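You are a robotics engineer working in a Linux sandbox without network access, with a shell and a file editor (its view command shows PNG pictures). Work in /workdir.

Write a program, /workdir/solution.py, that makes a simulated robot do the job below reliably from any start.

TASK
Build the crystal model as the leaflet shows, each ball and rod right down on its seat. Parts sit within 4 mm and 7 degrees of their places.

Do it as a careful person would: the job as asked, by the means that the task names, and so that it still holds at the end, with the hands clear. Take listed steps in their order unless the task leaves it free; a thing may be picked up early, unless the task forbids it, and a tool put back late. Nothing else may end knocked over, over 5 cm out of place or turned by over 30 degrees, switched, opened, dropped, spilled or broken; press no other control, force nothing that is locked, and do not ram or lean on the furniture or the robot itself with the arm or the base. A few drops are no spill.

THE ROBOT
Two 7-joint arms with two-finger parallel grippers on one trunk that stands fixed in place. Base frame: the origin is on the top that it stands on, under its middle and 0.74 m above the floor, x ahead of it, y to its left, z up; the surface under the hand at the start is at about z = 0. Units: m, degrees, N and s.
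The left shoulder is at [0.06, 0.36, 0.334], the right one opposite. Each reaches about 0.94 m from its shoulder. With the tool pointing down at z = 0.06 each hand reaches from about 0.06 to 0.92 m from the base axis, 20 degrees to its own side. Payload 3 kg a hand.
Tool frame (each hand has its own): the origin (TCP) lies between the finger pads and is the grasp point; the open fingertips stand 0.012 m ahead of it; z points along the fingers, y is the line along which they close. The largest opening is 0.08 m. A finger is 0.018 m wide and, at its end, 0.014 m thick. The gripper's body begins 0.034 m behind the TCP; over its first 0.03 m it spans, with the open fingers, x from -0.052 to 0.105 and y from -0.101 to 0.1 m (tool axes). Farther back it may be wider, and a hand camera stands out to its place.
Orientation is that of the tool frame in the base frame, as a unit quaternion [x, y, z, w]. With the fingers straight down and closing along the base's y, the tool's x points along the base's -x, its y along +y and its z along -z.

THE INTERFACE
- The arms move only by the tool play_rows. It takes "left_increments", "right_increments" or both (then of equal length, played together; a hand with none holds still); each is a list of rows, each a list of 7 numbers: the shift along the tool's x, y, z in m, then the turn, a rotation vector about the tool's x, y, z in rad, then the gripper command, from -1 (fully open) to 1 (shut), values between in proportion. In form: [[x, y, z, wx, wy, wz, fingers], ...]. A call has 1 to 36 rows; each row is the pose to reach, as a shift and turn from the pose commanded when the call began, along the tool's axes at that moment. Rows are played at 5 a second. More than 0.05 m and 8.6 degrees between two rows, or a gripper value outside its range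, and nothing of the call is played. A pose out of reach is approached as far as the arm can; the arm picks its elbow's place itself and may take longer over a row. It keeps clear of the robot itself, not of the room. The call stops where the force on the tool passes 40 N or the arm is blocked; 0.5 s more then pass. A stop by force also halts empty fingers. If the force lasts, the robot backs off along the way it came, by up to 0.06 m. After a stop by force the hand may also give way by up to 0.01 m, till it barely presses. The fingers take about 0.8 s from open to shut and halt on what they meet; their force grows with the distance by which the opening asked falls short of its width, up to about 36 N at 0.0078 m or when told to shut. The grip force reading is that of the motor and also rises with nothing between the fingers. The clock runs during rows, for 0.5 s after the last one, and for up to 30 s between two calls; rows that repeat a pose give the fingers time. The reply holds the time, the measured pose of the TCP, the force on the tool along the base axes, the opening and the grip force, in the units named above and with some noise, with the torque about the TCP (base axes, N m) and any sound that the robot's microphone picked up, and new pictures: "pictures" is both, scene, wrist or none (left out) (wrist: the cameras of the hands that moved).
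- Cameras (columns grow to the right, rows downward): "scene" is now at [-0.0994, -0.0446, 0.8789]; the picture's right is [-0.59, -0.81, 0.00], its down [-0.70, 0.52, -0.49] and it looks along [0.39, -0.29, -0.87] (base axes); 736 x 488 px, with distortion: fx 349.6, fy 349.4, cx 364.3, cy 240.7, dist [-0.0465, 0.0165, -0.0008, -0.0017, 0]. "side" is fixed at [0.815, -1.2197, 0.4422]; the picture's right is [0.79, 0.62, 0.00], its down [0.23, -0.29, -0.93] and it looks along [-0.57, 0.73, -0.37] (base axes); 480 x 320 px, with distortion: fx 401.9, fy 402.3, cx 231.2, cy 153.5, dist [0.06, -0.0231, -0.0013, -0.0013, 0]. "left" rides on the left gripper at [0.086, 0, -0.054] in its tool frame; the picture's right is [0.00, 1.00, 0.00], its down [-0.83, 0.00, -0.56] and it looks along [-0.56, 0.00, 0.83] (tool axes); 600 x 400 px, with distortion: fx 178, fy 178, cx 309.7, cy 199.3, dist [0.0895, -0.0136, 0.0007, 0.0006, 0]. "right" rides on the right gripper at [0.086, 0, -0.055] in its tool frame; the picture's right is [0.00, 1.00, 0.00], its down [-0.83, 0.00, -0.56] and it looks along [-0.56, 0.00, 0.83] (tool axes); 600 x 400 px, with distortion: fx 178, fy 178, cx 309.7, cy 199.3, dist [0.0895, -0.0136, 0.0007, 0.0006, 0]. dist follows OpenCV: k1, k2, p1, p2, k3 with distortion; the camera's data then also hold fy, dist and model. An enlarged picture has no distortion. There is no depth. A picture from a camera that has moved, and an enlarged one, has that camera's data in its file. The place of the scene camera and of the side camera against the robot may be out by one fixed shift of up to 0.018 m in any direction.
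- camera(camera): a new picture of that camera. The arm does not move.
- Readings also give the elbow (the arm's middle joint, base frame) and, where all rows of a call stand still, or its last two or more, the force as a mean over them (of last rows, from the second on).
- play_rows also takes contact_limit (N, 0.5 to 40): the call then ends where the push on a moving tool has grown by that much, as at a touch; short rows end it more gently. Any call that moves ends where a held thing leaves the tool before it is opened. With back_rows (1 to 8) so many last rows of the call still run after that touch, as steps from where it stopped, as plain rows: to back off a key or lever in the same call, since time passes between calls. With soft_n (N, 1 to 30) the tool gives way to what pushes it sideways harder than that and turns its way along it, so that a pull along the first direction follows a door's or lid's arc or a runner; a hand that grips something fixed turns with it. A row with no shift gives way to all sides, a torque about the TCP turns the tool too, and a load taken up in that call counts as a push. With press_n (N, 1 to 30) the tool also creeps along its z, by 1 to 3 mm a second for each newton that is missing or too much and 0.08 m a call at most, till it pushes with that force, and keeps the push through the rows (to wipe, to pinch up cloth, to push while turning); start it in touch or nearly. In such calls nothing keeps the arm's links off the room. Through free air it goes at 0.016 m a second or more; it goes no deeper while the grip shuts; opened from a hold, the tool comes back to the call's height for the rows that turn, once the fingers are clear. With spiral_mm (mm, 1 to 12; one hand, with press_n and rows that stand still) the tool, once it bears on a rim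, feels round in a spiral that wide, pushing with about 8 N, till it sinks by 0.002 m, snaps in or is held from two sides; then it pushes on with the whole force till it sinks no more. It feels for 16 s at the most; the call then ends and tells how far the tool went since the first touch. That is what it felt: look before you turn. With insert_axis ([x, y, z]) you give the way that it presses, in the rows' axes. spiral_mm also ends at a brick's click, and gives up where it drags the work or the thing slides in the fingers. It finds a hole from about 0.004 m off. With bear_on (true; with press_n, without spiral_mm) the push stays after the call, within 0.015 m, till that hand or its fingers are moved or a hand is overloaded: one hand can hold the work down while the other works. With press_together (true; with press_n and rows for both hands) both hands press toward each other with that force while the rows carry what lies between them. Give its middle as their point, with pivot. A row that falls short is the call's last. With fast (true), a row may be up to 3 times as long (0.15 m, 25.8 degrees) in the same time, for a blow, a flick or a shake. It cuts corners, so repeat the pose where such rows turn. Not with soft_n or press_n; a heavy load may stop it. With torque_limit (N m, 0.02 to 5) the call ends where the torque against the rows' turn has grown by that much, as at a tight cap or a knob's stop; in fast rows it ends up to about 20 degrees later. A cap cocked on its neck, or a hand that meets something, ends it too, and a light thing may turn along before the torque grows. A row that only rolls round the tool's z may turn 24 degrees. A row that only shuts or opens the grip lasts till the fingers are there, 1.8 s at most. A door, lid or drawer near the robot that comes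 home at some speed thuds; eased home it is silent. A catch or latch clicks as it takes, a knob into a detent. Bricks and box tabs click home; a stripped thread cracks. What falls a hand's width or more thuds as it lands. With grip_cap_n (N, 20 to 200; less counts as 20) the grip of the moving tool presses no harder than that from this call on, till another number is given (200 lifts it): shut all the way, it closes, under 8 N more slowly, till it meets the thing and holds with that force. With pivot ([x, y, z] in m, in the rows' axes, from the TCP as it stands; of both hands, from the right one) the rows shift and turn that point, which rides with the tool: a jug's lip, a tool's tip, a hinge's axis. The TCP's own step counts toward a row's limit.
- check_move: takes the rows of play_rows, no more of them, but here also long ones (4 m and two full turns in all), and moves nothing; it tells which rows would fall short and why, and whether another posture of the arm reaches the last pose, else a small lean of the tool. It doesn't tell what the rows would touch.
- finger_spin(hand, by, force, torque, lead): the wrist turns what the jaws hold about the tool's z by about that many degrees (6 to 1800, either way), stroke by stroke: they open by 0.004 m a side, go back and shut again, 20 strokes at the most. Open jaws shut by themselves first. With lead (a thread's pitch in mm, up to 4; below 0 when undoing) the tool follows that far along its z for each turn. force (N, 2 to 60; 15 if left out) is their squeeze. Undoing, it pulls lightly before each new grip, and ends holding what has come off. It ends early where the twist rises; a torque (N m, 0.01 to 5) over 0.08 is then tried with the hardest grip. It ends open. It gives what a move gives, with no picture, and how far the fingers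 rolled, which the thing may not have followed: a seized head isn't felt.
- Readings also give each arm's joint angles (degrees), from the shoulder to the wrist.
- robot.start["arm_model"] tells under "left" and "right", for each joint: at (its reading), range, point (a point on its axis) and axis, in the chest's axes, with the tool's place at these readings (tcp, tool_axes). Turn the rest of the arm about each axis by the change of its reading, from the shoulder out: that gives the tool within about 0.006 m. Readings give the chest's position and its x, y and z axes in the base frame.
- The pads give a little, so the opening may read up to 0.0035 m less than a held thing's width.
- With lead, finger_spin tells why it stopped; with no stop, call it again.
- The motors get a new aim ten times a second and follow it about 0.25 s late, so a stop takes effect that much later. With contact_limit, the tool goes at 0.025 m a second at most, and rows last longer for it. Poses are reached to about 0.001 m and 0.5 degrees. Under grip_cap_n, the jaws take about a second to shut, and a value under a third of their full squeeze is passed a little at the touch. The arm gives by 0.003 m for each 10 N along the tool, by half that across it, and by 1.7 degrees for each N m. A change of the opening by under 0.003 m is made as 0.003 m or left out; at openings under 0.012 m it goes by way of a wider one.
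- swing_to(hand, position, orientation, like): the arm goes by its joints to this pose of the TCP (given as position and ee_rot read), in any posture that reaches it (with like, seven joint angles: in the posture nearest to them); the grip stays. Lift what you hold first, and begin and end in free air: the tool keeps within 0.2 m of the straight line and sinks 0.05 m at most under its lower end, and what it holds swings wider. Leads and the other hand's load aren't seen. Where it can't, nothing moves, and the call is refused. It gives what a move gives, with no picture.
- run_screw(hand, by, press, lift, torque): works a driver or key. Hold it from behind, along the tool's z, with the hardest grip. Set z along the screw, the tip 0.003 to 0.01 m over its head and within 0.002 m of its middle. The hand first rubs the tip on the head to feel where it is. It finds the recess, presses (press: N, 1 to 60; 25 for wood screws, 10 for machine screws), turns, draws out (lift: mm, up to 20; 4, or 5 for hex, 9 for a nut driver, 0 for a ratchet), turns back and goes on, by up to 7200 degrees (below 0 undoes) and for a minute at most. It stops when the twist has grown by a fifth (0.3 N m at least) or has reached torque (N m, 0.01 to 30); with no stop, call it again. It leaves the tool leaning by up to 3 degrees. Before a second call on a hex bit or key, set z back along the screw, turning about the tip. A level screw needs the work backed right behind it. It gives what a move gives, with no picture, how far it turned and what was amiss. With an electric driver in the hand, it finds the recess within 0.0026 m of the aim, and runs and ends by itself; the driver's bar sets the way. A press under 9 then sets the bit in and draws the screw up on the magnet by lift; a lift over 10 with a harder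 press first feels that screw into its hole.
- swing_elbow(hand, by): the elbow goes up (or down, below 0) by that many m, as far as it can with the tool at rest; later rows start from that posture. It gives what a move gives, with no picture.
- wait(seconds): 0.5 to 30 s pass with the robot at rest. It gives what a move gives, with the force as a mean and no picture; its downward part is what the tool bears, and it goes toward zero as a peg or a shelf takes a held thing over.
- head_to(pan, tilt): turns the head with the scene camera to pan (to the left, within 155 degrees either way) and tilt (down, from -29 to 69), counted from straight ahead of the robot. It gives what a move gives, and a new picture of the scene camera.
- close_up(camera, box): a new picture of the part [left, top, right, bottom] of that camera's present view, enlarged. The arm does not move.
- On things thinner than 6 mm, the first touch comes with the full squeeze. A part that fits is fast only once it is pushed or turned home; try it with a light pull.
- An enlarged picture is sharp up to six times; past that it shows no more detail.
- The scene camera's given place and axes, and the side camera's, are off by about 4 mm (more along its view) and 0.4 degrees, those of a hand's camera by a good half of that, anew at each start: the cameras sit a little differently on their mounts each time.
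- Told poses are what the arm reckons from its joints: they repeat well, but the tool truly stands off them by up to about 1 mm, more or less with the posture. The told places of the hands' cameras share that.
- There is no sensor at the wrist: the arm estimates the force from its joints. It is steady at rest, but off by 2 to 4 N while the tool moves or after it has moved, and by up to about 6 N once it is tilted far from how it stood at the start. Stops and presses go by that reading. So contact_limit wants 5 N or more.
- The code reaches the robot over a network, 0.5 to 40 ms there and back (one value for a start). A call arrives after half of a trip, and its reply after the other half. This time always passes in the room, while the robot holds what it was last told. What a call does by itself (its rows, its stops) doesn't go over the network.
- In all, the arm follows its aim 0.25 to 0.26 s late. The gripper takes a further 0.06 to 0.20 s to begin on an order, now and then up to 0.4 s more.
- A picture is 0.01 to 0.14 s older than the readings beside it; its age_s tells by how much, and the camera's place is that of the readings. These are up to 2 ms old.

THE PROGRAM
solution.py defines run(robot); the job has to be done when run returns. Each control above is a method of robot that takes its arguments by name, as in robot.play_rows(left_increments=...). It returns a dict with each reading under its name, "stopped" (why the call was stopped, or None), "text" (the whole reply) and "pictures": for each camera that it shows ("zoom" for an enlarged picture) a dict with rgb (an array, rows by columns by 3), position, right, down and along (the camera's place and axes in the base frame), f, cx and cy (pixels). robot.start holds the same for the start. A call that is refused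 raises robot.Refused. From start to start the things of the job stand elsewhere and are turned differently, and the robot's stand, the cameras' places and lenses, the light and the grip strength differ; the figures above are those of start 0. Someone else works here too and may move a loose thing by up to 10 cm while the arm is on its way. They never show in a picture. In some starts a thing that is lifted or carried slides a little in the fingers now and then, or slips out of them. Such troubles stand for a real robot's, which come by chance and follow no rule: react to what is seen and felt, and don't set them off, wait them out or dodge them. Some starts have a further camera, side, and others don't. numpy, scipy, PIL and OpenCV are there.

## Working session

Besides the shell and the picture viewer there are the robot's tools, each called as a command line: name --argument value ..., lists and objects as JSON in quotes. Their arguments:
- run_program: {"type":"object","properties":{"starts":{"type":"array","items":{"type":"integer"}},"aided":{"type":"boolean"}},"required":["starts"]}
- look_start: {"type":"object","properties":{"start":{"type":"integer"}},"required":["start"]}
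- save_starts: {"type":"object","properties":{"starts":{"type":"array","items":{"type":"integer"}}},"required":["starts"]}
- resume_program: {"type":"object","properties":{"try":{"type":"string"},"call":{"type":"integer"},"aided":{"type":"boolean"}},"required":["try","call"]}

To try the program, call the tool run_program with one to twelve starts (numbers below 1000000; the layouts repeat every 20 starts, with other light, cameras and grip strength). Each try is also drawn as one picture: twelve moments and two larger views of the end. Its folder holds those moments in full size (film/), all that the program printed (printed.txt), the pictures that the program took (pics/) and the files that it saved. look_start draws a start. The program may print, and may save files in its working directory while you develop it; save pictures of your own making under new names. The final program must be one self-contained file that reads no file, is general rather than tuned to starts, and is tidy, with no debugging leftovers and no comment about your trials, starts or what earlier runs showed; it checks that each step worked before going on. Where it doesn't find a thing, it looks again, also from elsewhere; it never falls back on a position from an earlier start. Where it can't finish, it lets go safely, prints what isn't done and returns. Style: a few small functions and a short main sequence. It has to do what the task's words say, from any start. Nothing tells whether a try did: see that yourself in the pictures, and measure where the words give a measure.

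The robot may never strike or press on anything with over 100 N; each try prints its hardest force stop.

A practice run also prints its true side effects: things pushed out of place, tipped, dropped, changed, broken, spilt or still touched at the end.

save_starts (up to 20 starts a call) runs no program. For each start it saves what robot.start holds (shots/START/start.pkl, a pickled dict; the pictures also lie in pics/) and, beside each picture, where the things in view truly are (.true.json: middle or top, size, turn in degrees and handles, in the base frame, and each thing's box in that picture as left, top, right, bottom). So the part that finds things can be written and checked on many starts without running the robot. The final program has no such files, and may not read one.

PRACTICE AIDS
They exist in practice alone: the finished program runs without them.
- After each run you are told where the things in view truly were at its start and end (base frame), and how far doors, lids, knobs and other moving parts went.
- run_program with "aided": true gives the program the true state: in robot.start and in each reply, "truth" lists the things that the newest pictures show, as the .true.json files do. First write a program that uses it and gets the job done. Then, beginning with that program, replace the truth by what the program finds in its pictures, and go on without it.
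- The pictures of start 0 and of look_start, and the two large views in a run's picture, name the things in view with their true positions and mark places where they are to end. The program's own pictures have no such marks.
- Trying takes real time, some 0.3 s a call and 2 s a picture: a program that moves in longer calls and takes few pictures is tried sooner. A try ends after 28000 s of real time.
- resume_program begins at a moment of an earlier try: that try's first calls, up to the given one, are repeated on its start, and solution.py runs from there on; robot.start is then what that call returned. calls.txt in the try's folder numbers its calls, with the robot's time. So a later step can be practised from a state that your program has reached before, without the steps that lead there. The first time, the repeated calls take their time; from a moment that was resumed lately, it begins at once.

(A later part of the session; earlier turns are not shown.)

```bash
cd /workdir; cat src/d_arm.py src/e_plan.py
```

```text
# ---------------------------------------------------------------- the arm

SHOULDER = np.array([0.06, -0.36, 0.0])
DOWN = turn('y', 180)
WRIST = 0.207                   # from the TCP back to the wrist


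class Trouble(Exception):
    """A step did not go as planned."""


def tool(yaw, tilt=0.0):
    """The fingers point down, then lean by tilt with the camera's side up."""
    return turn('z', yaw) @ DOWN @ turn('y', tilt)


def raised(pose, height):
    return pose[0] + height * UP, pose[1]


def radius(p):
    """The distance from the arm's column."""
    return norm((p - SHOULDER)[..., :2])


def wrist_yaw(p, R):
    """How far the hand is turned about the upright against its bearing from the arm's column."""
    upright = R @ DOWN.T
    yaw = np.arctan2(upright[..., 1, 0] - upright[..., 0, 1], upright[..., 0, 0] + upright[..., 1, 1])
    return (np.degrees(yaw) - heading(p - SHOULDER) + 135) % 360 - 135


def posture(p, R):
    """A pose as its distance and bearing from the arm's column, its height, its yaw against that bearing, and its lean."""
    bearing, yaw = heading(p - SHOULDER), wrist_yaw(p, R)
    return np.r_[radius(p), bearing, p[2], yaw, Rot.from_matrix(turn('z', -bearing - yaw) @ R @ DOWN.T).as_rotvec()]


def sweep(start, goal):
    """Poses from one pose to another, well round the column and within the wrist's travel."""
    a, b = posture(*start), posture(*goal)
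    first, last = (radius(p - WRIST * R[:, 2]) for p, R in (start, goal))
    count = int(max(norm(goal[0] - start[0]) / 0.03, abs(b[1] + b[3] - a[1] - a[3]) / 12, norm(b[4:] - a[4:]) / 0.2))
    poses = []
    for k, (r, bearing, z, yaw, *lean) in enumerate(np.linspace(a, b, count + 2)):
        R, out = turn('z', bearing + yaw) @ Rot.from_rotvec(lean).as_matrix() @ DOWN, turn('z', bearing)[:, 0]
        p, least = SHOULDER + r * out + z * UP, min(0.34, first + 0.02 * k, last + 0.02 * (count + 1 - k))
        poses.append((p + out * max(0.0, least - radius(p - WRIST * R[:, 2])), R))
    return poses


def in_steps(poses, step):
    """The way from the first pose through the others, by at most that step and 7 degrees at a time."""
    steps = []
    for (p0, R0), (p1, R1) in zip(poses, poses[1:]):
        spin = Rot.from_matrix(R0.T @ R1).as_rotvec()
        shares = np.linspace(0, 1, int(max(norm(p1 - p0) / step, np.degrees(norm(spin)) / 7)) + 2)[1:, None]
        steps += zip(p0 + shares * (p1 - p0), R0 @ Rot.from_rotvec(shares * spin).as_matrix())
    return steps


HUB = np.array([0.46, -0.53, 0.38]), tool(0, 19)        # in free air; here the arm changes its posture
DETOUR = 5                                              # the cost of taking a load there


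class Linkage:
    """Foresees the postures of the arm, which follows its tool with the least motion of its joints."""

    def __init__(self, start):
        model, chest = start['arm_model']['right'], np.array(start['chest axes'])
        self.zero, self.limits = np.radians(model['at']), np.radians(model['range']).T
        self.points = start['chest position'] + np.vstack([model['point'], model['tcp']]) @ chest
        self.axes, self.R = model['axis'] @ chest, (model['tool_axes'] @ chest).T
        self.postures = np.radians([(-23 - roll, -5, roll, 118, 0, 86, -23) for roll in range(-60, 61, 15)])
        for _ in range(6):
            self.postures = self.step(self.postures, *HUB)[0]

    def step(self, q, p, R):
        """Move each row of joint angles toward a pose; also returns how tight it was for the arm."""
        turns = [Rot.from_rotvec(np.outer(a, axis)).as_matrix() for a, axis in zip((q - self.zero).T, self.axes)]
        frames = np.array(list(itertools.accumulate(turns, np.matmul)))
        links, axes = (np.einsum('jnab,jb->jna', frames, v) for v in (np.diff(self.points, axis=0), self.axes))
        levers = np.cumsum(links[::-1], axis=0)[::-1]
        J = np.dstack([np.cross(axes, levers), axes]).transpose(1, 2, 0)
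        way = np.c_[p - self.points[0] - levers[0], Rot.from_matrix(R @ (frames[-1] @ self.R).swapaxes(1, 2)).as_rotvec()]
        free = np.ones(q.shape, bool)
        for _ in range(2):
            JT = J.swapaxes(1, 2) * free[..., None]
            wish = q + (JT @ np.linalg.solve(J @ JT + 2e-5 * np.eye(6), way[..., None]))[..., 0]
            moved = np.clip(wish, *self.limits)
            free &= moved == wish
        left = way - np.einsum('nij,nj->ni', J, moved - q)
        elbow, wrist = self.points[0] + links[:3].sum(axis=0), links[:5].sum(axis=0)
        astray = box_distance(elbow, ((-0.06, -1, 0.44), (1, -0.2, 1)))
        folded = np.maximum(0.185 - np.minimum(norm(wrist - 0.07 * axes[1]), norm(wrist + 0.07 * axes[1])), 0)
        cramped = np.maximum(1 - np.minimum(moved - self.limits[0], self.limits[1] - moved) / 0.14, 0)
        return moved, norm(np.c_[astray / 0.028, folded / 0.013, cramped, left[:, :3] / 0.001, left[:, 3:] / 0.007])

    def hardship(self, q, poses):
        """For each posture to start from, how hard the way through the poses is. It is infinite where a joint runs out,
        the wrist comes near the shoulder, or the elbow near the wall behind, the trunk or the things on the table."""
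        worst, travel = np.zeros(len(q)), 0
        for pose in in_steps(poses, 0.015):
            before, (q, tight) = q, self.step(q, *pose)
            worst, travel = np.maximum(worst, tight), travel + norm(q - before)
        return np.where(worst < 1.6, 2 * worst ** 2 + 0.1 * travel, np.inf)


class Arm:
    """The right arm with its camera, and what it holds (in the tool's axes)."""

    def __init__(self, robot):
        self.robot, self.state, self.linkage = robot, robot.start, Linkage(robot.start)
        self.opening, self.load, self.mount = 0.08, None, np.zeros(6)
        self.lens = robot.start['pictures'].get('right') or robot.camera(camera='right')['pictures']['right']
        self.eye = Thing('camera', *camera_pose(self.lens)).seen_from(*self.pose)

    @property
    def pose(self):
        return np.array(self.state['right_position']), Rot.from_quat(self.state['right_ee_rot']).as_matrix()

    @property
    def gap(self):
        return self.state['right_finger_gap']

    def held(self):
        return [self.load.moved(*self.pose)] if self.load else []

    def note(self, reply):
        """Take in the readings after a move."""
        self.state = reply
        if self.load and self.gap < 0.4 * self.load.shape.width:
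            kind, self.load = self.load.kind, None
            raise Trouble(f'the {kind} slipped out of the fingers')

    def rows(self, poses):
        p0, R0 = self.pose
        fingers, spin, rows = float(np.clip(1 - self.opening / 0.04, -1, 1)), np.zeros(3), []
        for p, R in poses:
            short = Rot.from_matrix(R0.T @ R).as_rotvec()
            spin = min(short, short - 2 * np.pi * unit(short), key=lambda way: norm(way - spin))
            rows.append([*((p - p0) @ R0).tolist(), *spin.tolist(), fingers])
        return rows

    def play(self, poses, **limits):
        self.note(self.robot.play_rows(right_increments=self.rows(poses), **limits))

    def follow(self, poses, step=0.04, **limits):
        """Go through the poses, by at most step a row, and come to rest; returns why it was stopped, if it was."""
        steps = in_steps([self.pose, *poses, poses[-1]], step)
        while steps:
            turned = np.array([norm(row[3:6]) for row in self.rows(steps[:36])])
            count = int(np.argmax(np.r_[turned > 2.8, True]))
            self.play(steps[:count], **limits)
            if self.state['stopped']:
                return self.state['stopped']
            p, R = steps[count - 1]
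            if 'out of reach' in self.state['text'] and norm(self.pose[0] - p) + 0.1 * norm((self.pose[1] - R).ravel()) > 0.005:
                raise Trouble('a pose was out of reach')
            steps = steps[count:]
        return None

    def move(self, poses, step=0.04, **limits):
        stopped = self.follow(poses, step, **limits)
        if stopped:
            raise Trouble(f'a move was stopped: {stopped}')

    def hardship(self, poses):
        return self.linkage.hardship(np.radians([self.state['right_joint angles']]), [self.pose] + poses)[0]

    def reaches(self, poses):
        """Whether the arm can go through these poses from where it is."""
        keys = [poses[i] for i in np.unique(np.linspace(0, len(poses) - 1, 36).round().astype(int))]
        try:
            return 'every row is in reach' in self.robot.check_move(right_increments=self.rows(keys))['text']
        except self.robot.Refused:
            return False

    def swing(self, joints):
        """Take up another posture at the hub."""
        with suppress(self.robot.Refused):
            self.note(self.robot.swing_to(hand='right', position=HUB[0].tolist(), like=np.degrees(joints).tolist(),
                                          orientation=Rot.from_matrix(HUB[1]).as_quat().tolist()))

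    def grip(self, opening):
        self.opening = opening
        self.play([self.pose] * 2)

    def picture(self, box, in_the_way=()):
        p, R = self.pose
        fingers = [p + block(*corners) @ R.T for corners in hand_boxes(self.gap)[:5]]
        fingers += [thing.at(cloud) for thing in in_the_way for cloud, _ in thing.shape.solids]
        reply = self.robot.close_up(camera='right', box=[int(edge) for edge in box])
        return View(reply['pictures']['zoom'], self.mount, fingers)

    def look(self, points, margin=6):
        """An enlarged picture of the part of the camera's view that holds these points."""
        q = self.eye.moved(*self.pose).local(points)
        xy = np.clip(q[:, :2] / np.maximum(q[:, 2:], 0.01), -1.5, 1.5)
        squared, k = np.sum(xy ** 2, axis=1, keepdims=True), self.lens.get('dist', (0, 0))
        uv = self.lens['f'] * xy * (1 + k[0] * squared + k[1] * squared ** 2) + [self.lens['cx'], self.lens['cy']]
        size = np.array(self.lens['rgb'].shape[1::-1])
        low, high = np.clip(uv.min(axis=0) - margin, 0, size), np.clip(uv.max(axis=0) + margin, 0, size)
        half = size * np.clip(np.max((high - low) / size), 1 / 6, 1) / 2
        middle = np.clip((low + high) / 2, half, size - half)
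        return self.picture([*(middle - half), *(middle + half)])

    def viewpoint(self, target, yaw, tilt, distance):
        """The pose from which the camera has the target a little above the middle of its picture."""
        R = tool(yaw, tilt)
        return target - R @ (self.eye.p + distance * self.eye.R @ unit(np.array([0, -0.4, 1]))), R


# ---------------------------------------------------------------- choosing grips and ways

OPENING = {'green ball': 0.05, 'red ball': 0.048, 'stemmed ball': 0.048, 'centre rod': 0.024, 'corner rod': 0.024,
           'frame': 0.02}


def clearance(P, R, gap, things, load=None):
    """For each pose, the room that the gripper and its load have among the things; flat tops count 2 mm more."""
    boxes, spheres = hand_boxes(gap), np.vstack([np.zeros((0, 4))] + [t.beads() for t in things])
    spheres = spheres[box_distance(spheres[:, :3], (P.min(axis=0), P.max(axis=0))) < 0.33]
    local = spheres[:, :3] @ R - P[:, None] @ R
    pose, sphere = np.nonzero((np.abs(local[..., 0] - 0.025) < 0.13) & (np.abs(local[..., 1]) < 0.15) & (local[..., 2] < 0.06))
    room = np.full(len(P), 0.04)
    np.minimum.at(room, pose, np.min([box_distance(local[pose, sphere], box) for box in boxes], axis=0) - spheres[sphere, 3])
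    own = np.vstack([np.c_[block(*box), np.full(8, -0.002)] for box in boxes] + ([load.beads()] if load else []))
    for bead in load.beads()[::2] if load else ():
        room = np.minimum(room, np.min(norm(local - bead[:3]) - spheres[:, 3], axis=1, initial=1) - bead[3])
    points = P[:, None] + own[:, :3] @ R.transpose(0, 2, 1)
    heights = [points[..., 2]] + [box_distance(t.local(points), t.shape.box) for t in things if t.shape.box is not None]
    return np.minimum(room, np.min(np.array(heights) - own[:, 3], axis=(0, 2)))


def strain(P, R):
    """How awkward each pose is for the arm: 0 for an easy one, infinite beyond its travel."""
    wrist, yaw = radius(P - WRIST * R[..., 2]), wrist_yaw(P, R)
    cost = (np.maximum(0.3 - wrist, 0) / 0.03) ** 2 + (np.maximum(wrist - 0.68, 0) / 0.05) ** 2 + ((yaw - 40) / 150) ** 4
    possible = (wrist > 0.262) & (yaw > -98) & (yaw < 178) & (R[:, 2, 2] < 0.3) & (np.abs(R[:, 2, 1]) < 0.55)
    possible &= P[:, 1] < 0.17
    return np.where(possible, cost + 3 * np.abs(R[:, 2, 1]), np.inf)


def hand_poses(load, part, things):
    """The poses that have the load where that part is and can be reached from above, each after its cost."""
    if part.kind == 'frame':
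        turns = part.R @ turn('z', np.arange(0, 360, 90)[:, None])
    else:
        slant = turn('z', heading(part.axis)) @ turn('y', angle(part.axis, UP))
        turns = slant @ turn('z', np.arange(0, 360, 10)[:, None])
    if part.kind != 'stemmed ball' and part.axis[2] < 0.9:      # either end can be its top
        turns = np.vstack([turns, turns @ turn('x', 180)])
    R = turns @ load.R.T
    P = part.p - R @ load.p
    cost = strain(P, R)
    P, R, cost = P[cost < np.inf], R[cost < np.inf], cost[cost < np.inf]

    def room(among, lifts):
        stack = np.vstack([P + lift * UP for lift in lifts]), np.vstack([R] * len(lifts))
        return clearance(*stack, OPENING[part.kind], among).reshape(len(lifts), -1).min(axis=0)

    if not len(P):
        return []
    free = room([t for t in things if t is not part], (0, 0.02, 0.05))
    cost += 3 * (np.maximum(0.014 - free, 0) / 0.01) ** 2 + 5 * (free < 0.004)
    good = (free > 0.002) & (room([part], (0.006, 0.012, 0.02, 0.03)) > 0.001)
    return [(cost[i], (P[i], R[i])) for i in np.argsort(cost) if good[i]]


def holds(kind):
    """The ways in which the fingers can hold a part of that kind, as its poses in the tool's axes."""
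    shape, part = SHAPES[kind], Thing(kind, np.zeros(3))
    spots, tilts, rolls, depths = [(0, 0, shape.hold)], range(-72, 100, 6), (0, -10, 10, -18, 18), (0.003, 0.008)
    if shape.hold:
        rolls, depths = [0], [0.003, 0.007]
    if kind == 'frame':
        spots, tilts, rolls, depths = [(0, 0.07, 0), (0, -0.07, 0)], (0, 8, 15, 28), [0], (0.005, 0.0095)
    turns = [tool(0, tilt) @ turn('x', roll) for tilt in tilts for roll in rolls]
    return [part.seen_from(spot - depth * R[:, 2], R) for R in turns for spot in spots for depth in depths]


def awkwardness(load):
    """A hold is the worse the more the hand leans, the shallower it is and the less of the load the camera sees."""
    cost = (angle(load.axis, -UP) / 60) ** 2 + 0.3 * (load.axis[0] < -0.1)
    cost += (load.at([0, 0, load.shape.hold])[2] > 0.006) * (2 if load.kind == 'frame' else 0.5)
    if load.shape.stems:
        tilt = np.degrees(np.arctan2(load.axis[0], -load.axis[2]))
        cost += np.clip((tilt - 19) / 8, 0, 2) ** 2
    return cost


def yaw_cost(a, b):
    return abs(wrist_yaw(*a) - wrist_yaw(*b)) / 400


def transfers(parts, goal, things):
    """Plans (cost, part, grip, load, placing) to bring a part to the goal; parts maps each to a cost of its own."""
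    fixed = [t for t in things if t not in parts or norm(t.p - goal.p) > 0.12]
    options = [(load, hand_poses(load, goal, fixed)[:3]) for load in holds(goal.kind)]
    options = sorted((o for o in options if o[1]), key=lambda o: awkwardness(o[0]) + o[1][0][0])
    plans, counts = [], dict.fromkeys(parts, 0)
    for (load, placings), part in itertools.product(options, parts):
        if counts[part] < 14:
            grips = hand_poses(load, part, things)[:3]
            counts[part] += bool(grips)
            plans += [(parts[part] + awkwardness(load) + a + b + yaw_cost(grip, placing), part, grip, load, placing)
                      for a, grip in grips for b, placing in placings]
    return sorted(plans, key=lambda plan: plan[0])


def ranked(options, toil):
    """Options, each led by its cost, in the order of that plus their toil, which is only worked out as far as needed."""
    waiting = []
    for option in sorted(options, key=lambda option: option[0]):
        waiting = sorted(waiting + [(option[0] + toil(*option), option)], key=lambda pair: pair[0])
        while waiting and waiting[0][0] < option[0] + 1.2:
            yield waiting.pop(0)[1]
    yield from (option for total, option in waiting if total < np.inf)


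def seat_pose(load, goal, R):
    """The pose of the hand, turned as little as can be from R, that has its load at the goal."""
    R = align(R @ load.axis, goal.axis) @ R
    if load.kind == 'frame':
        R = turn('z', (heading(goal.R[:, 0]) - heading(R @ load.R[:, 0]) + 45) % 90 - 45) @ R
    return goal.p - R @ load.p, R


def route(start, goal, gap, things, load=None):
    """Poses that lead straight up from the start, across as low as leaves room, and straight down to the goal."""
    P, R = map(np.array, zip(*sweep(start, goal)))
    while P[:, 2].min() < 0.42 and clearance(P, R, gap, things, load).min() < 0.028:
        P[:, 2] = np.maximum(P[:, 2], P[:, 2].min() + 0.015)
    across = list(zip(P, R))
    return across[:1] + across + across[-1:] + [goal]
```

```bash
cd /workdir; cat src/f_job.py
```

```text
# ---------------------------------------------------------------- the bench


@dataclass
class Bench:
    """What is known of the table: the plates, the loose parts and the parts on their seats."""
    arm: Arm
    plates: dict = field(default_factory=dict)
    loose: list = field(default_factory=list)
    built: dict = field(default_factory=dict)
    filled: set = field(default_factory=set)        # every seat that has had its part
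    failures: int = 0                               # with the part that is in the fingers

    @property
    def things(self):
        return [*self.plates.values(), *self.built.values(), *self.loose]

    def goal(self, seat):
        return Thing(seat.kind, self.plates[seat.plate].at(seat.spot), self.plates[seat.plate].R)

    def next_seats(self):
        """The empty seats of the first unfinished step; the nearest, where the arm needs most room, comes first."""
        empty = next(filter(None, ([seat for seat in step if seat not in self.built] for step in LEAFLET)), [])
        return sorted(empty, key=lambda seat: radius(self.goal(seat).p))

    def spare_seats(self, kinds):
        free = [seat for seat in SPARE if seat.kind in kinds and all(distance(self.goal(seat), t) > 0.003 for t in self.loose)]
        return sorted(free, key=lambda seat: -radius(self.goal(seat).p))[:3]

    def route(self, stops, load, without=None):
        """The way from each of these poses to the next."""
        gap, things = max(self.arm.opening, self.arm.gap), [t for t in self.things if t is not without]
        return [pose for a, b in zip(stops, stops[1:]) for pose in route(a, b, gap, things, load)]

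    def toil(self, stops, load, without=None):
        """How hard it is for the arm, in its best posture, to get to these poses in turn and away again."""
        way, linkage = self.route([HUB, *stops, HUB], load, without), self.arm.linkage
        return linkage.hardship(linkage.postures, [HUB] + way).min()


def go(bench, goal, work=(), onward=None):
    """Travel to the goal, in a posture in which the arm can also go through the poses of its work there and on from it.
    Returns whether there was such a way. With a load, the posture is only changed where it has to be."""
    arm = bench.arm
    rest = [*work, goal] + (onward or bench.route([goal, HUB], arm.load))
    direct = arm.hardship(bench.route([arm.pose, goal], arm.load) + rest)
    fresh = arm.linkage.hardship(arm.linkage.postures, [HUB] + bench.route([HUB, goal], arm.load) + rest)
    step = 0.03 if arm.load else 0.045
    if direct > fresh.min() + (DETOUR if arm.load else 0.5):
        arm.move(bench.route([arm.pose, HUB], arm.load), step)
        arm.swing(arm.linkage.postures[fresh.argmin()])
    way = bench.route([arm.pose, goal], arm.load)
    if arm.hardship(way + rest) == np.inf or not arm.reaches(way + [*work] * 3):
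        return False
    arm.move(way, step)
    return True


def visit(bench, poses):
    """Bring the hand to each of these poses that is free and in reach, from the nearer end of the row."""
    arm = bench.arm
    for p, R in min(poses, poses[::-1], key=lambda row: norm(row[0][0] - arm.pose[0])):
        free = p[1] < 0.12 and clearance(p[None], R[None], arm.gap, bench.things, arm.load)[0] > 0.02
        if free and go(bench, (p, R)):
            yield


def look_round(bench, thing, margin):
    """Enlarged pictures of a thing from three sides."""
    arm, bearing = bench.arm, heading(thing.p - SHOULDER)
    poses = [arm.viewpoint(thing.p, bearing + yaw, tilt, 0.4) for yaw, tilt in ((-65, 30), (0, 40), (75, 30))]
    return [arm.look(extent(thing, margin)) for _ in visit(bench, poses)]


def overview(bench, spread, jitter):
    """Pictures of the whole work area from above, from a zigzag of places that widens with the spread."""
    arm, middle = bench.arm, bench.plates['base'].p[0] if bench.plates else 0.32
    row = np.linspace(-0.95, -0.13, 5) if spread % 2 else np.linspace(-1.02, 0, 6)
    poses = [arm.viewpoint(np.array([middle - 0.055, y + jitter, 0]), 0, 19 - 4.5 * spread * (-1) ** i, 0.46)
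             for i, y in enumerate(row)]
    return [arm.picture((170, top, 430, top + 173), arm.held()) for _ in visit(bench, poses) for top in (0, 85)]


def second_look(bench, part):
    """A part that isn't upright, as enlarged pictures show it; or None."""
    views, others = look_round(bench, part, 0.025), [t for t in bench.things if t is not part]
    if len(views) < 2:
        return part
    if part.shape.radius:
        return identify(Thing(part.shape.colour, part.p), views, others)
    return next((rod for share, rod in find_shafts(views, others) if share > 0.65), None)


def calibrate(bench, views):
    """Find how the camera sits on the hand, from views of the base from several sides."""
    base = find_square(views, 'base', [])
    if not base:
        raise Trouble('the base was not found')
    views = look_round(bench, base, 0.012) + views
    for reach in (0.006, 0.002):
        fit([base], views, [base], (0.005, 0.005, 0.001), (0, 0, 2), reach, mount=bench.arm.mount)


def standing_rods(bench, views):
    """The corner rods that stand in the rack or on a seat that still counts as empty."""
    places = [bench.goal(seat) for seat in SPARE + bench.next_seats() if seat.kind == 'corner rod']
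    shares = {rod: fit([rod], views, bench.things + [rod], (0.001, 0.001, 0.0005), 0, 0.002)
              for rod in places if all(distance(rod, t) > 0 for t in bench.loose)}
    return sorted((rod for rod in shares if shares[rod] > 0.5), key=shares.get, reverse=True)[:missing(bench, 'corner rod')]


def missing(bench, kind):
    """How many parts of that kind are not accounted for."""
    wanted = sum(seat.kind == kind for step in LEAFLET for seat in step)
    return wanted - sum(t.kind == kind for t in bench.things + bench.arm.held())


def leaflet_wall(tray):
    """The leaflet leans back behind the tray; this slab stands in front of wherever it may be."""
    R, foot = turn('y', 68), np.array([tray.at(tray.shape.marks[0][0])[:, 0].min() - 0.015, -0.75, 0])
    return Thing('leaflet', foot - R @ [0.14, 0, 0.1], R)


def find_plates(bench, views, scene):
    plates = {kind: find_square(views, kind, scene, bench.plates.get(kind)) for kind in ('base', 'rack', 'tray')}
    for kind, plate in plates.items():
        if not plate:
            raise Trouble(f'the {kind} was not found')
    if bench.plates:
        quarters = np.round((heading(bench.plates['base'].R[:, 0]) - heading(plates['base'].R[:, 0])) / 90)
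        plates['base'].R = plates['base'].R @ turn('z', 90 * quarters)
    bench.plates = dict(plates, leaflet=leaflet_wall(plates['tray']))


def take_stock(bench, views):
    """Work out from these views where everything is, and which of the seated parts are still on their seats."""
    def unseated(parts):
        return [b for b in balls if all(norm(b.p - t.p) > 0.012 for t in parts if t.shape.radius)]

    def present(part):
        found = any(norm(b.p - part.p) < 0.003 for b in balls)
        return found or fit([part], views, scene, 0.001, 0.5) > 0.3

    balls = [ball for colour in CHROMA for ball in find_balls(views, colour)]
    find_plates(bench, views, [*bench.built.values(), *unseated(bench.built.values())])
    seated = {seat: bench.goal(seat) for seat in bench.filled}
    scene = [*bench.plates.values(), *seated.values(), *unseated(seated.values())]
    bench.built = {seat: bench.goal(seat) for seat, part in seated.items() if present(part)}
    bench.loose = unseated(bench.built.values())
    bench.loose = list(filter(None, [identify(b, views, [t for t in bench.things if t is not b]) for b in bench.loose]))
    if missing(bench, 'frame'):
        bench.loose += filter(None, [find_frame(views, bench.things)])
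    bench.loose += standing_rods(bench, views)


def survey(bench, attempt):
    """Look over the table, from more and more places till all parts are accounted for."""
    views = []
    for spread in (1, 2, 3):
        views += overview(bench, spread, 0.02 * ((attempt + 1) % 3 - 1))
        if len(views) < 6:
            raise Trouble('the arm could not look over the table')
        if not bench.arm.mount.any():
            calibrate(bench, views)
        take_stock(bench, views)
        if not any(missing(bench, kind) for kind in OPENING):
            break
    askew = [t for t in bench.loose if t.shape.radius and t.axis[2] < 0.9999]
    bench.loose = list(filter(None, [second_look(bench, t) if t in askew else t for t in bench.loose]))
    for _, rod in find_shafts(views, bench.things)[:4] if missing(bench, 'corner rod') > 0 else ():
        if missing(bench, 'corner rod') > 0:
            bench.loose += filter(None, [second_look(bench, rod)])


# ---------------------------------------------------------------- looking closely

def close_ups(arm, thing):
    """Enlarged pictures of a part: of its ball, its ends or its eyes."""
    shape = thing.shape
    heights = [0] * bool(shape.radius) + [0.014 - shape.foot] * bool(shape.stems) + [shape.foot - 0.01] * bool(shape.hold)
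    spots = [((0, 0, z), 0.021) for z in heights] or [((*at, 0), 0.035) for at in CORNERS]
    return [arm.look(thing.at(spot) + r * WAYS) for spot, r in spots]


def spot_part(bench, part):
    """Look again where a loose part lies."""
    before, views = part.copy(), close_ups(bench.arm, part)
    twist = (0.3, 0.3, 2) if part.axis[2] > 0.9999 else 3
    for reach in (0.003, 0.007):
        part.p, part.R = before.p, before.R
        share = fit([part], views, bench.things, (0.002, 0.002, 0.0007), twist, reach)
        if share > 0.6:
            break
    if share < 0.4 or norm(part.p - before.p) > 0.008:
        raise Trouble(f'the {part.kind} is not where it was')


def rocked(frame):
    """The frame tipped a little either way about each of its sides."""
    sides = [(frame.at((*at, 0)), frame.R @ turn('z', 90 * i)) for i, at in enumerate(EDGES)]
    return [frame.seen_from(p, R).moved(p, R @ turn('y', tip)) for p, R in sides for tip in (-5, -2.5, 2.5, 5)]


def slips(bench, part, views):
    """Guesses at how a part may lie after it has slid or swung in the fingers."""
    p, R = bench.arm.pose
    if part.shape.width < 0.02:
        shifts = ([-s * part.axis for s in np.arange(-0.012, 0.037, 0.006)] if part.shape.hold else
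                  [R @ (x, 0, z) for x in np.arange(-0.024, 0.025, 0.008) for z in (0, 0.005)])
        return [part.moved(shift).seen_from(p, R).moved(p, R @ turn('y', pitch))
                for shift in shifts for pitch in range(-24, 25, 8)]
    ball = Thing(part.shape.colour, part.p)
    fit([ball], views, bench.things + [ball], 0.005, 0, 0.008)
    part, ways = Thing(part.kind, ball.p, part.R), WAYS[angle(WAYS, part.axis) < 50]
    if part.shape.stems:
        return aim_stem(part, views, bench.things, ways)
    return [aim_bore(part, views, bench.things, ways)[0]] + [part.turned(R @ turn('y', a) @ R.T) for a in range(-45, 46, 10)]


def spot_load(bench):
    """Look how the part lies in the fingers; where it isn't as expected, search for it."""
    arm = bench.arm

    def match(part, views, slack=1):
        share = fit([part], views, bench.things + [part], slack * np.array([0.0012, 0.0007, 0.0012]),
                    slack * np.array([1.5, 2, 1.5]), 0.003 + 0.001 * slack, arm.pose[1])
        if part.shape.stems or not part.shape.radius:
            return share
        return share - 0.3 + np.clip(2 * bore_contrast(part, views, bench.things, part.axis[None])[0], 0, 0.3)

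    def settle(part, slack):
        views = close_ups(arm, part)
        merits = {part: match(part, views, slack)}
        if part.kind == 'frame' and merits[part] < 0.85:
            merits.update((guess, match(guess, views)) for guess in rocked(part))
        return max(merits.items(), key=lambda pair: pair[1])

    part, merit = settle(arm.held()[0], 1)
    if merit < 0.72:
        wide = [arm.look(extent(part, 0.025))]
        other, other_merit = settle(max(slips(bench, arm.held()[0], wide), key=lambda guess: match(guess, wide, 3)), 2)
        if other_merit > merit + 0.1:
            part, merit = other, other_merit
    if merit < 0.35:
        raise Trouble(f'the {part.kind} was not made out in the fingers')
    arm.load = part.seen_from(*arm.pose)


def spot_seat(bench, seat):
    """Look again where the seat's plate stands with all that is on it, most closely at the seat."""
    arm, goal, plate = bench.arm, bench.goal(seat), bench.plates[seat.plate]
    socket, before = goal.p - (goal.shape.foot - seat.depth) * UP, plate.p
    views = [arm.look(extent(plate)), arm.look(socket + block([-0.03] * 3, [0.03, 0.03, 0.01]))]
    body = [plate] + [part for other, part in bench.built.items() if other.plate == seat.plate]
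    share = fit(body, views, bench.things + arm.held(), (0.002, 0.002, 0.0007), (0, 0, 0.7))
    if share < 0.4 or norm(plate.p - before) > 0.006:
        raise Trouble(f'the {plate.kind} is not where it was')
    if goal.shape.stems:
        fit(body, views[1:], bench.things + arm.held(), (0.001, 0.001, 0), 0, 0.0015, near=socket)


# ---------------------------------------------------------------- taking and seating a part

def urgency(bench, part):
    """A cost for each part: those that have strayed onto the base go first, then those that crowd the frame."""
    on_base = np.abs(bench.plates['base'].local(part.p)[:2]).max() < 0.12
    return -10 * on_base + sum(30 * norm(part.p - t.p) for t in bench.loose if t.kind == 'frame' and not part.shape.stems)


def reach_for(bench, targets):
    """Bring the open hand above a part that can go to the first of these seats; returns it, its grip and the load."""
    def toil(_, part, grip, load, placing):
        return sum(bench.toil(stops, load, part) for stops in ([[grip, placing]] if direct else [[grip], [placing]]))

    for seat, direct in itertools.product(targets, (True, False)):
        parts = {t: urgency(bench, t) for t in bench.loose if t.kind == seat.kind}
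        bench.arm.opening = OPENING[seat.kind]
        for _, part, grip, load, placing in ranked(transfers(parts, bench.goal(seat), bench.things)[:180:3], toil):
            above = raised(grip, max(extent(part, 0.035)[:, 2].max() - grip[0][2], 0.05))
            if go(bench, above, [grip], bench.route([above, *[placing] * direct, HUB], load, part)):
                return part, grip, load
    raise Trouble(f'no {targets[0].kind} was found that can be brought to its seat')


def take(bench, targets):
    """Pick up a part for one of these seats."""
    arm = bench.arm
    part, grip, load = reach_for(bench, targets)
    hand, planned = Thing('hand', *grip).seen_from(part.p, part.R), load.moved(*grip).seen_from(part.p, part.R)
    spot_part(bench, part)
    hand = hand.moved(part.p, part.R)
    arm.move([raised((hand.p, hand.R), 0.025)], 0.02)
    arm.move([(hand.p, hand.R)], 0.005, contact_limit=10)
    arm.grip(0)
    if abs(arm.gap + 0.0015 - part.shape.width) > 0.003:
        raise Trouble(f'the fingers missed the {part.kind}')
    bench.loose.remove(part)
    bench.failures = 0
    arm.load = planned.moved(part.p, part.R).seen_from(*arm.pose)
    arm.load.p[1] = load.p[1]
    arm.move([raised(arm.pose, 0.012), raised(arm.pose, 0.05)], 0.012)


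def carry(bench, targets):
    """Bring the load to above the first of these seats that it can get to; returns that seat."""
    def toil(_, pose):
        direct = arm.hardship(bench.route([arm.pose, pose, HUB], arm.load))
        return direct if direct < np.inf else DETOUR + bench.toil([pose], arm.load)

    arm = bench.arm
    spot_load(bench)
    for seat in (seat for seat in targets if seat.kind == arm.load.kind):
        for _, pose in ranked(hand_poses(arm.load, bench.goal(seat), bench.things), toil):
            if go(bench, raised(pose, seat.depth + 0.04), [pose]):
                return seat
    raise Trouble(f'the {arm.load.kind} cannot be brought to a seat as it is held')


def line_up(bench, seat, nudge):
    """Bring the load to just above its seat by sight, nudged toward the camera; returns the pose that seats it."""
    arm = bench.arm
    for height in (0.012, 0.003):
        spot_load(bench)
        if angle(arm.held()[0].axis, UP) > 8:
            raise Trouble(f'the {seat.kind} has swung in the fingers')
        spot_seat(bench, seat)
        p, R = seat_pose(arm.load, bench.goal(seat), arm.pose[1])
        if clearance(p[None], R[None], OPENING[seat.kind], bench.things)[0] < 0:
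            raise Trouble(f'there is no room to seat the {seat.kind} as it is held')
        pose = p + nudge * unit(R @ arm.eye.p * [1, 1, 0]), R
        arm.move([raised(pose, seat.depth + height + 0.005), raised(pose, seat.depth + height)], 0.005, contact_limit=14)
    return pose


def press_home(bench, seat, pose):
    """Lower the load till it bears firmly; returns how far short of its seat it then is."""
    arm = bench.arm
    for limit in (12, 24):
        if not arm.follow([raised(pose, -0.01)], 0.003, contact_limit=limit):
            return np.inf
        short = arm.pose[0][2] - pose[0][2]
        if not 0.002 < short < seat.depth - 0.003:
            break
    if short < 0.005:
        spot_load(bench)
        part, = arm.held()
        short = max(norm(part.p - bench.goal(seat).p), angle(part.axis, UP) / 2000)
    return short


def put(bench, seat):
    """Put the load on its seat, let it go and see that it sits there."""
    arm, side = bench.arm, 1
    for nudge in (0, 0.0015, -0.0015, 0.003, -0.003):
        pose = line_up(bench, seat, side * nudge)
        short = press_home(bench, seat, pose)
        if short < 0.0035:
            break
        if not nudge and short < seat.depth:
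            side = -1
        arm.move([raised(arm.pose, 0.012), raised(pose, seat.depth + 0.025)], 0.008)
    else:
        raise Trouble(f'the {seat.kind} did not go onto its seat')
    arm.load, part = None, bench.goal(seat)
    bench.loose.append(part)
    arm.grip(OPENING[seat.kind])
    arm.move([raised(arm.pose, 0.01), raised(arm.pose, 0.06)], 0.015)
    share = fit([part], close_ups(arm, part), bench.things, (0.001, 0.001, 0.002), 1.5)
    if share < 0.45 or norm(part.p - bench.goal(seat).p) > 0.0035:
        raise Trouble(f'the {seat.kind} does not sit on its seat')
    if seat in SPARE:
        raise Trouble(f'the {seat.kind} had to be set down on the way')
    bench.loose.remove(part)
    bench.built[seat] = bench.goal(seat)
    bench.filled.add(seat)


def set_down(bench):
    """Lay the load down at a free spot, best between the tray's rails, where nothing rolls away."""
    arm, tray = bench.arm, bench.plates['tray']
    others = [t for t in bench.things if t is not tray]
    spots = [tray.at((x, y, TRAY_TOP)) for y in (0, 0.09, -0.09) for x in (-0.03, -0.08, 0.02, 0.07)]
    for spot, yaw in itertools.product(spots, (0, 90, -60, 150)):
        R = tool(heading(spot - SHOULDER) + yaw)
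        spheres = arm.load.moved(np.zeros(3), R).beads()
        p = spot - [*spheres[:, :2].mean(axis=0), min(-0.012, np.min(spheres[:, 2] - spheres[:, 3]))]
        if clearance(p[None], R[None], 0.05, others, arm.load)[0] > 0.004 and go(bench, (p + 0.04 * UP, R), [(p, R)]):
            arm.follow([(p - 0.005 * UP, R)], 0.004, contact_limit=8)
            kind, arm.load = arm.load.kind, None
            raise Trouble(f'the {kind} had to be laid down on the way')
    raise Trouble(f'no free spot was found for the {arm.load.kind}')


# ---------------------------------------------------------------- the job

def make_room(arm):
    """Park the left hand aside, and stretch the right arm till its elbow is well off the wall behind."""
    start = arm.robot.start
    way = ([0.52, 0.42, 0.38] - np.array(start['left_position'])) @ Rot.from_quat(start['left_ee_rot']).as_matrix()
    shifts = np.linspace(0 * way, way, int(norm(way) / 0.04) + 2)[1:]
    arm.note(arm.robot.play_rows(left_increments=[[*shift.tolist(), 0, 0, 0, -1] for shift in shifts]))
    p, R = arm.pose
    arm.follow([(p + max(0.43 - radius(p), 0) * unit((p - SHOULDER) * [1, 1, 0]), R)])


def build(bench):
    """Fill the empty seats in the leaflet's order. A part that keeps failing as it is held is put by and taken anew."""
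    arm = bench.arm
    while empty := bench.next_seats():
        spare = bench.spare_seats({thing.kind for thing in empty + arm.held()})
        if not arm.load:
            take(bench, empty + spare)
        if bench.failures > 1 + bool(spare):
            set_down(bench)
        put(bench, carry(bench, spare if bench.failures > 1 else empty + spare))


def back_off(arm):
    """Get clear of the work after a trouble."""
    with suppress(Trouble):
        if not arm.load:
            arm.grip(max(arm.gap + 0.008, 0.024))
        p, R = arm.pose
        ways = (in_steps([(p, R), (p + 0.06 * UP + out * unit(p - SHOULDER) * [1, 1, 0], R)], 0.015) for out in (0, 0.015, 0.03, 0.06))
        for way in itertools.islice(filter(arm.reaches, ways), 1):
            arm.follow(way)


def run(robot):
    bench = Bench(Arm(robot))
    make_room(bench.arm)
    for attempt in range(20):
        try:
            survey(bench, attempt)
            if not bench.next_seats():
                print('The model is built.')
                return
            build(bench)
        except Trouble as trouble:
            print(f'Looking again: {trouble}.')
            bench.failures += 1
            back_off(bench.arm)
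    if bench.arm.load:
        with suppress(Trouble):
            set_down(bench)
        back_off(bench.arm)
    print('Not on its seat:', ', '.join(seat.kind for step in LEAFLET for seat in step if seat not in bench.built))
```

```bash
cd /workdir; cat dev/wrap.py; cat dev/ov.py; cat dev/sum.py; cat tmp/ed.py; cat tmp/t34.py; cat tmp/t21.py
```

```text
# ================= development wrapper =================
import pickle as _pk, time as _tm, sys as _sys, os as _os, traceback as _tb
_LOGF=open('log.txt','w'); _REC=[]; _S={'n':0,'t':0,'truth':[],'fit':0}
def _log(*a):
    print(f"[{_S['n']:4d} {_S['t']:6.1f}]",*a,file=_LOGF); _LOGF.flush()
def _mm(v): return '('+' '.join(f'{x*1e3:.1f}' for x in v)+')'
class _Robot:
    def __init__(s,r): s._r=r; s.start=r.start; s.Refused=r.Refused
    def __getattr__(s,name):
        f=getattr(s._r,name)
        def g(**k):
            _S['n']+=1
            try: r=f(**k)
            except s._r.Refused as e:
                _log('REFUSED',name,e); _S['n']-=1; raise
            if 'clock' in r: _S['t']=r['clock']
            if r.get('truth'): _S['truth']=r['truth']
            extra=[l[:160] for l in r['text'].split('\n') if l and not l.startswith(('left_','right_','chest','head','clock','right joints allow','stopped in'))]
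            if name in ('swing_elbow','swing_to') or name=='play_rows' and 'right_increments' in k:
                err=''
                if 'goal' in _S:
                    (p,R),ld=_S.pop('goal'); p1,R1=np.array(r['right_position']),Rot.from_quat(r['right_ee_rot']).as_matrix(); tip=ld.at([0,0,-ld.shape.foot]) if ld else np.zeros(3)
                    err='err '+_mm(p1-p)+(' tip '+_mm(p1+R1@tip-p-R@tip) if ld else '')
                _log('  play' if name=='play_rows' else '  '+name,len(k.get('right_increments',())),k.get('contact_limit',''),_mm(r['right_position']),err,'F',r['right_force'],'gap',r['right_finger_gap'],'q',np.round(r['right_joint angles']).astype(int),'elb',np.round(r['right_elbow'],2),(r['stopped'] or '')[:70],extra or '')
            elif name=='check_move' and 'every row is in reach' not in r['text']: _log('  check',r['text'][:260].replace('\n',' '))
            elif name=='close_up': r['pictures']['zoom']['call']=_S['n']
            return r
        return g
_P0=Arm.play
def _play(s,poses,**k):
    _S['goal']=poses[-1],s.load; return _P0(s,poses,**k)
Arm.play=_play
_V0=View.__init__
def _vinit(s,picture,mount,fingers=()):
    _V0(s,picture,mount,fingers); s.meta={k:v for k,v in picture.items() if k!='rgb'}; s.mount=mount
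View.__init__=_vinit
def _pack(t): return (t.kind,t.p.copy(),t.R.copy())
def _truth(t):
    key={'base':'base','frame':'frame','stemmed ball':'stemmed'}.get(t.kind,t.kind); c=t.at([0,0,{'base':.018,'stemmed ball':-.0415}.get(t.kind,0)])
    T=[x for x in _S['truth'] if key in x['name'] and (t.kind!='red ball' or 'stemmed' not in x['name']) and norm(np.array(x['centre'])-c)<.025]
    return f"true-est {_mm(np.array(T[0]['centre'])-c)} tilt {T[0]['tilt']}" if T else ''
_fit0=fit
def fit(things,views,scene,shift,twist,reach=0.003,axes=np.eye(3),mount=None,near=None):
    who=_sys._getframe(1).f_code.co_name; b=things[0].copy()
    rec=dict(who=who,n=_S['n'],things=[scene.index(t) if t in scene else _pack(t) for t in things],scene=[_pack(t) for t in scene],views=[(v.meta,v.fingers,v.mount.copy()) for v in views],args=(shift,twist,reach,axes,None,near))
    s=_fit0(things,views,scene,shift,twist,reach,axes,mount,near); t=things[0]
    rec['after']=[_pack(x) for x in things]; rec['share']=s
    if who=='match': who='spot_load' if _sys._getframe(2).f_code.co_name=='settle' else ''; rec['who']=who
    if who in ('calibrate','spot_load','spot_part','spot_seat','put'):
        _REC.append(rec); _log(f'#{len(_REC)-1}',who+'*'*(near is not None),t.kind,f'share {s:.2f} d',_mm((t.p-b.p)@axes),'rot',np.round(np.degrees(Rot.from_matrix(t.R@b.R.T).as_rotvec())@axes,1),f'tilt {angle(t.axis,UP):.1f}',_truth(t))
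    return s
def _wrap(name,after=None):
    f=globals()[name]
    def g(*a,**k):
        t=_tm.process_time()
        try: r=f(*a,**k)
        except Trouble as e:
            _log('TROUBLE in',name,':',e); raise
        if after: after(a,r,_tm.process_time()-t)
        return r
    globals()[name]=g
def _keep(who,views,things):
    _REC.append(dict(who=who,n=_S['n'],views=[(v.meta,v.fingers,v.mount.copy()) for v in views],scene=[_pack(x) for x in things],things=[],after=[])); return f'#{len(_REC)-1}'
def _desc(x): return f'{x.kind} {_mm(x.p)} tilt {angle(x.axis,UP):.0f} head {heading(x.axis):.0f} {_truth(x)}'
def _stock(a,r,t):
    b=a[0]; _log(_keep('stock',a[1],b.things),f'STOCK cpu {t:.1f} mount',_mm(b.arm.mount),'missing',{k:missing(b,k) for k in OPENING if missing(b,k)},'built',len(b.built),[_desc(x) for x in b.loose if angle(x.axis,UP)>2])
_wrap('take_stock',_stock)
_id0=identify
def identify(ball,views,scene):
    r=_id0(ball,views,scene)
    if _sys._getframe(1).f_code.co_name=='second_look': _log(_keep('second',views,scene+[r]*bool(r)),'SECOND',r and _desc(r))
    return r
_wrap('find_shafts',lambda a,r,t:_log(_keep('shafts',a[0],a[1]+[x for _,x in r[:1]]),f'SHAFTS cpu {t:.1f}',[f'{s:.2f} '+_desc(x)[11:] for s,x in r[:4]]))
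_wrap('slips',lambda a,r,t:_log(_keep('slips',a[2],a[0].things+[a[1]]),'SEARCH',a[1].kind))
import json as _js
_START=_os.getcwd().rsplit('start',1)[-1]; _SAB=_js.load(open('/workdir/dev/sab.json')).get(_START,[]); _CNT={}
def _took(a,r,t):
    b=a[0]; arm=b.arm; k=arm.load.kind; _CNT[k]=_CNT.get(k,0)+1; ax=arm.load.axis
    _log(f'TOOK {k} cpu {t:.1f} posture',np.round(posture(*arm.pose),2),'load',_mm(arm.load.p),f'tilt {np.degrees(np.arctan2(ax[0],-ax[2])):.0f} roll {np.degrees(np.arcsin(ax[1])):.0f}')
    for kind,n,d,tilt in _SAB:
        if kind==k and n==_CNT[k]:
            p,R=arm.pose; arm.move([(p+np.array(d),R@turn('y',tilt))],0.01); arm.load=None; arm.grip(OPENING[k]); _log('SABOTAGE',k); raise Trouble('practice drop')
_wrap('take',_took)
_wrap('put',lambda a,r,t:_log(f'PUT {a[1].kind} {len(a[0].built)} cpu {t:.1f} posture',np.round(posture(*a[0].arm.pose),2)))
_wrap('press_home',lambda a,r,t:_log(f'  short {r*1e3:.1f}'))
for _n in ('carry','survey'): _wrap(_n)
_run0=run
def run(robot):
    np.set_printoptions(suppress=True,linewidth=200)
    try: _run0(_Robot(robot))
    except Exception:
        _log(_tb.format_exc()); raise
    finally: _log(f'END cpu {_tm.process_time():.0f}'); _pk.dump(_REC,open('rec.pkl','wb'))
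# usage: ov.py RUN COLS WIDTH idx... [-g gain] : overlay of fits (after) on their views
import sys; sys.path.insert(0,'/workdir/dev')
from vis import *
def recs(run): return pickle.load(open(f'/workdir/runs/{run}/rec.pkl','rb'))
import os
def zooms(run): return sorted(glob.glob(f'/workdir/runs/{run}/pics/*_zoom.png'),key=lambda f:int(os.path.basename(f).split('_')[0]))
def views_of(run,r):
    out=[]
    for meta,fingers,mount in r['views']:
        f=zooms(run)[meta['k']] if 'k' in meta else zooms(run)[[int(l.split()[0]) for l in open(f'/workdir/runs/{run}/calls.txt') if 'close_up' in l].index(meta['call'])]
        rgb=cv2.imread(f)[...,::-1].copy()
        v=View(dict(meta,rgb=rgb),mount,fingers); v.rgb=rgb; out.append(v)
    return out
def scene_of(r,after=True):
    scene=[Thing(*x) for x in r['scene']]
    things=[scene[t] if isinstance(t,int) else Thing(*t) for t in r['things']]
    if after:
        for t,a in zip(things,r['after']): t.p,t.R=a[1],a[2]
    return things,scene
if __name__=='__main__':
    a=sys.argv[1:]; gain=1; raw='-r' in a
    if raw: a.remove('-r')
    if '-g' in a: i=a.index('-g'); gain=float(a[i+1]); del a[i:i+2]
    run,cols,w=a[0],int(a[1]),int(a[2]); R=recs(run); ims=[]
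    for s in a[3:]:
        i,_,sel=s.partition(':'); r=R[int(i)]; things,scene=scene_of(r); V=views_of(run,r)
        if sel: V=[V[int(k)] for k in sel.split(',')]
        for v in V:
            im=draw(v,[] if raw else (things or [t for t in scene if t.kind!='leaflet']),scene,gain=gain)
            cv2.putText(im,f"#{i} {r['who']}",(8,30),0,1,(0,255,255),2); ims.append(im)
    mont(ims,cols,w=w)
# compact summary of runs: sum.py NNN [starts]
import sys,glob,re
for d in sorted(glob.glob(f'/workdir/runs/{sys.argv[1]}_start*'),key=lambda d:int(d.rsplit('start')[-1])):
    if sys.argv[2:] and d.rsplit('start')[-1] not in sys.argv[2:]: continue
    out=[];sh=[]
    for l in open(d+'/log.txt'):
        h,l=l[:13],l[14:].strip()
        if l.startswith('short'): sh.append(l.split()[1])
        elif l.startswith('PUT'):
            k=l.split()[1][:2]; out.append(k+('('+','.join(sh)+')' if len(sh)>1 or float(sh[0])>2.5 else '')); sh=[]
        elif 'STOCK' in l:
            m=l.split('missing')[1]
            out.append('|S' if m.startswith(' {} ') and m.endswith('[]') else '\n   '+l.split()[0]+' S'+m+'\n  ')
        elif 'SEARCH' in l: out.append('?'+l.split()[0])
        elif l.startswith('swing_elbow'): out.append('^')
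        elif re.search('TROUBLE|SECOND|SHAFTS|SABOTAGE|REFUSED|Error|END',l): out.append('\n   '+h+' '+('('+','.join(sh)+') ' if sh else '')+l[:260]+'\n  '); sh=[]
    T=open(d+'/log.txt').read(); E=[float(x) for x in re.findall(r'elb \[ *(-?[\d.]+)',T)]
    print(d.split('/')[-1],'elb',min(E),set(re.findall(r"'([^']*leant on[^']*)'",T)) or '',re.sub(r'\n\s*\n','\n',' '.join(out)).rstrip())
def sub(p,a,b):
    p='/workdir/src/'+p; s=open(p).read(); assert s.count(a)==1,(p,a,s.count(a)); open(p,'w').write(s.replace(a,b))
def cut(p,a,z,b):
    p='/workdir/src/'+p; s=open(p).read(); i=s.index(a); j=s.index(z,i) if z else len(s); open(p,'w').write(s[:i]+b+s[j:])
import sys; sys.path.insert(0,'/workdir/dev')
from ov import *
def rocked(frame,tips):
    sides = (Thing('side', frame.at((*at, 0)), frame.R @ turn('z', heading(np.array(at)))) for at in EDGES)
    return [frame.seen_from(s.p, s.R).moved(s.p, s.R @ turn('y', tip)) for s in sides for tip in tips]
for arg in sys.argv[1:]:
  run,sel=arg.split(':'); R=recs(run)
  for i in map(int,sel.split(',')):
    r0=R[i]; close=views_of(run,r0)
    things,scene=scene_of(r0); part=things[0]; scene=[s for s in scene if s is not part]; Rh=r0['args'][3]
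    def match(t,views,slack): return fit([t],views,scene+[t],slack*np.array([0.0012,0.0007,0.0012]),slack*np.array([1.5,2,1.5]),0.003+0.001*slack,Rh)
    for tips,sl in (((-2.5,2.5),1),((-5,-2.5,2.5,5),1),((-3,3),2)):
        best,m=part,r0['share']; H=[]; t=time.time()
        for _ in range(3):
            G=rocked(best,tips); S=[match(g,close,sl) for g in G]
            if max(S)>m: best,m=G[int(np.argmax(S))],max(S)
            H.append(round(float(m),2))
            if m>0.85: break
        print(run,i,tips,sl,round(r0['share'],2),H,((best.p-part.p)*1e3).round(1),round(angle(best.axis,UP),1),f'{time.time()-t:.1f}s')
# the whole job on a kinematic stand-in, with perfect sight
import os,sys; sys.path.insert(0,'tmp')
from t11 import *
import sol
class Fake:
    class Refused(Exception): pass
    def __init__(s,k):
        s.start=pickle.load(open(f'shots/{k}/start.pkl','rb')); s.L=Linkage(s.start); s.q=np.radians([s.start['right_joint angles']]); s.st=dict(s.start); s.t=0; s.minx=1; s.sw=0; s.lsw=0; s.tl=0; s.H=[]; s.miss=0
        s.p=np.array(s.st['right_position']); s.R=Rot.from_quat(s.st['right_ee_rot']).as_matrix(); s.w=None
    def rep(s,stopped=None):
        s.st=dict(s.st,right_position=s.p,right_ee_rot=Rot.from_matrix(s.R).as_quat(),text='',stopped=stopped); s.st['right_joint angles']=np.degrees(s.q[0]); return s.st
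    def play_rows(s,right_increments=None,contact_limit=None,**k):
        if right_increments is None: return s.rep()
        poses=[(s.p+s.R@r[:3],s.R@Rot.from_rotvec(r[3:6]).as_matrix()) for r in right_increments]
        for P in in_steps([(s.p,s.R)]+poses,0.008):
            s.q,w=s.L.step(s.q,*P); s.miss=max(s.miss,w[0]/1e3)
        s.p,s.R=poses[-1]; s.t+=.5+.2*len(poses); s.tl+=bool(s.w)*(.5+.2*len(poses)); f=right_increments[-1][6]; s.st['right_finger_gap']=max((1-f)*.04,s.w or 0); return s.rep()
    def check_move(s,**k): return {'text':'every row is in reach'}
    def swing_to(s,like,**k): s.q=np.radians([like]); s.p,s.R=HUB; s.sw+=1; s.lsw+=bool(s.w); s.t+=3; return s.rep()
def spot_part(b,part): b.arm.robot.w=part.shape.width-.0015
sol.spot_part=spot_part; sol.spot_load=sol.spot_seat=lambda *a:None; sol.close_ups=lambda *a:[]; sol.fit=lambda *a,**k:1
def press(b,seat,pose): b.arm.move([pose],.004); b.arm.robot.H.append(f'{seat.kind[0]}{angle(pose[1][:,2],-UP):.0f}/{np.degrees(b.arm.robot.q[0,3]):.0f}'); b.arm.robot.w=None; return 0
sol.press_home=press
for k in map(int,sys.argv[1:]):
    b=bench_of(k); r=Fake(k); b.arm=Arm(r); b.filled=set(); b.failures=0; make_room(b.arm); r.miss=0; t0=time.time(); line=[]
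    for spread in (1,2,3):
        b.arm.picture=lambda *a:0; line.append(str(len(overview(b,spread,0))//2))
    b.arm.look=lambda *a:0; line.append(str(len(look_round(b,b.plates['base'],.01)))); r.t=0
    for a in range(1 if os.environ.get("D") else 4):
        try: build(b); break
        except Trouble as e: line.append(f'[{len(b.built)}] {e}'); b.failures+=1; back_off(b.arm)
    print(k,f'cpu {time.time()-t0:.0f} t {r.t:.0f} held {r.tl:.0f} swings {r.sw} loaded {r.lsw} miss {r.miss*1e3:.1f} built {len(b.built)}',' '.join(line),*(r.H if os.environ.get('H') else ()),flush=True)
```

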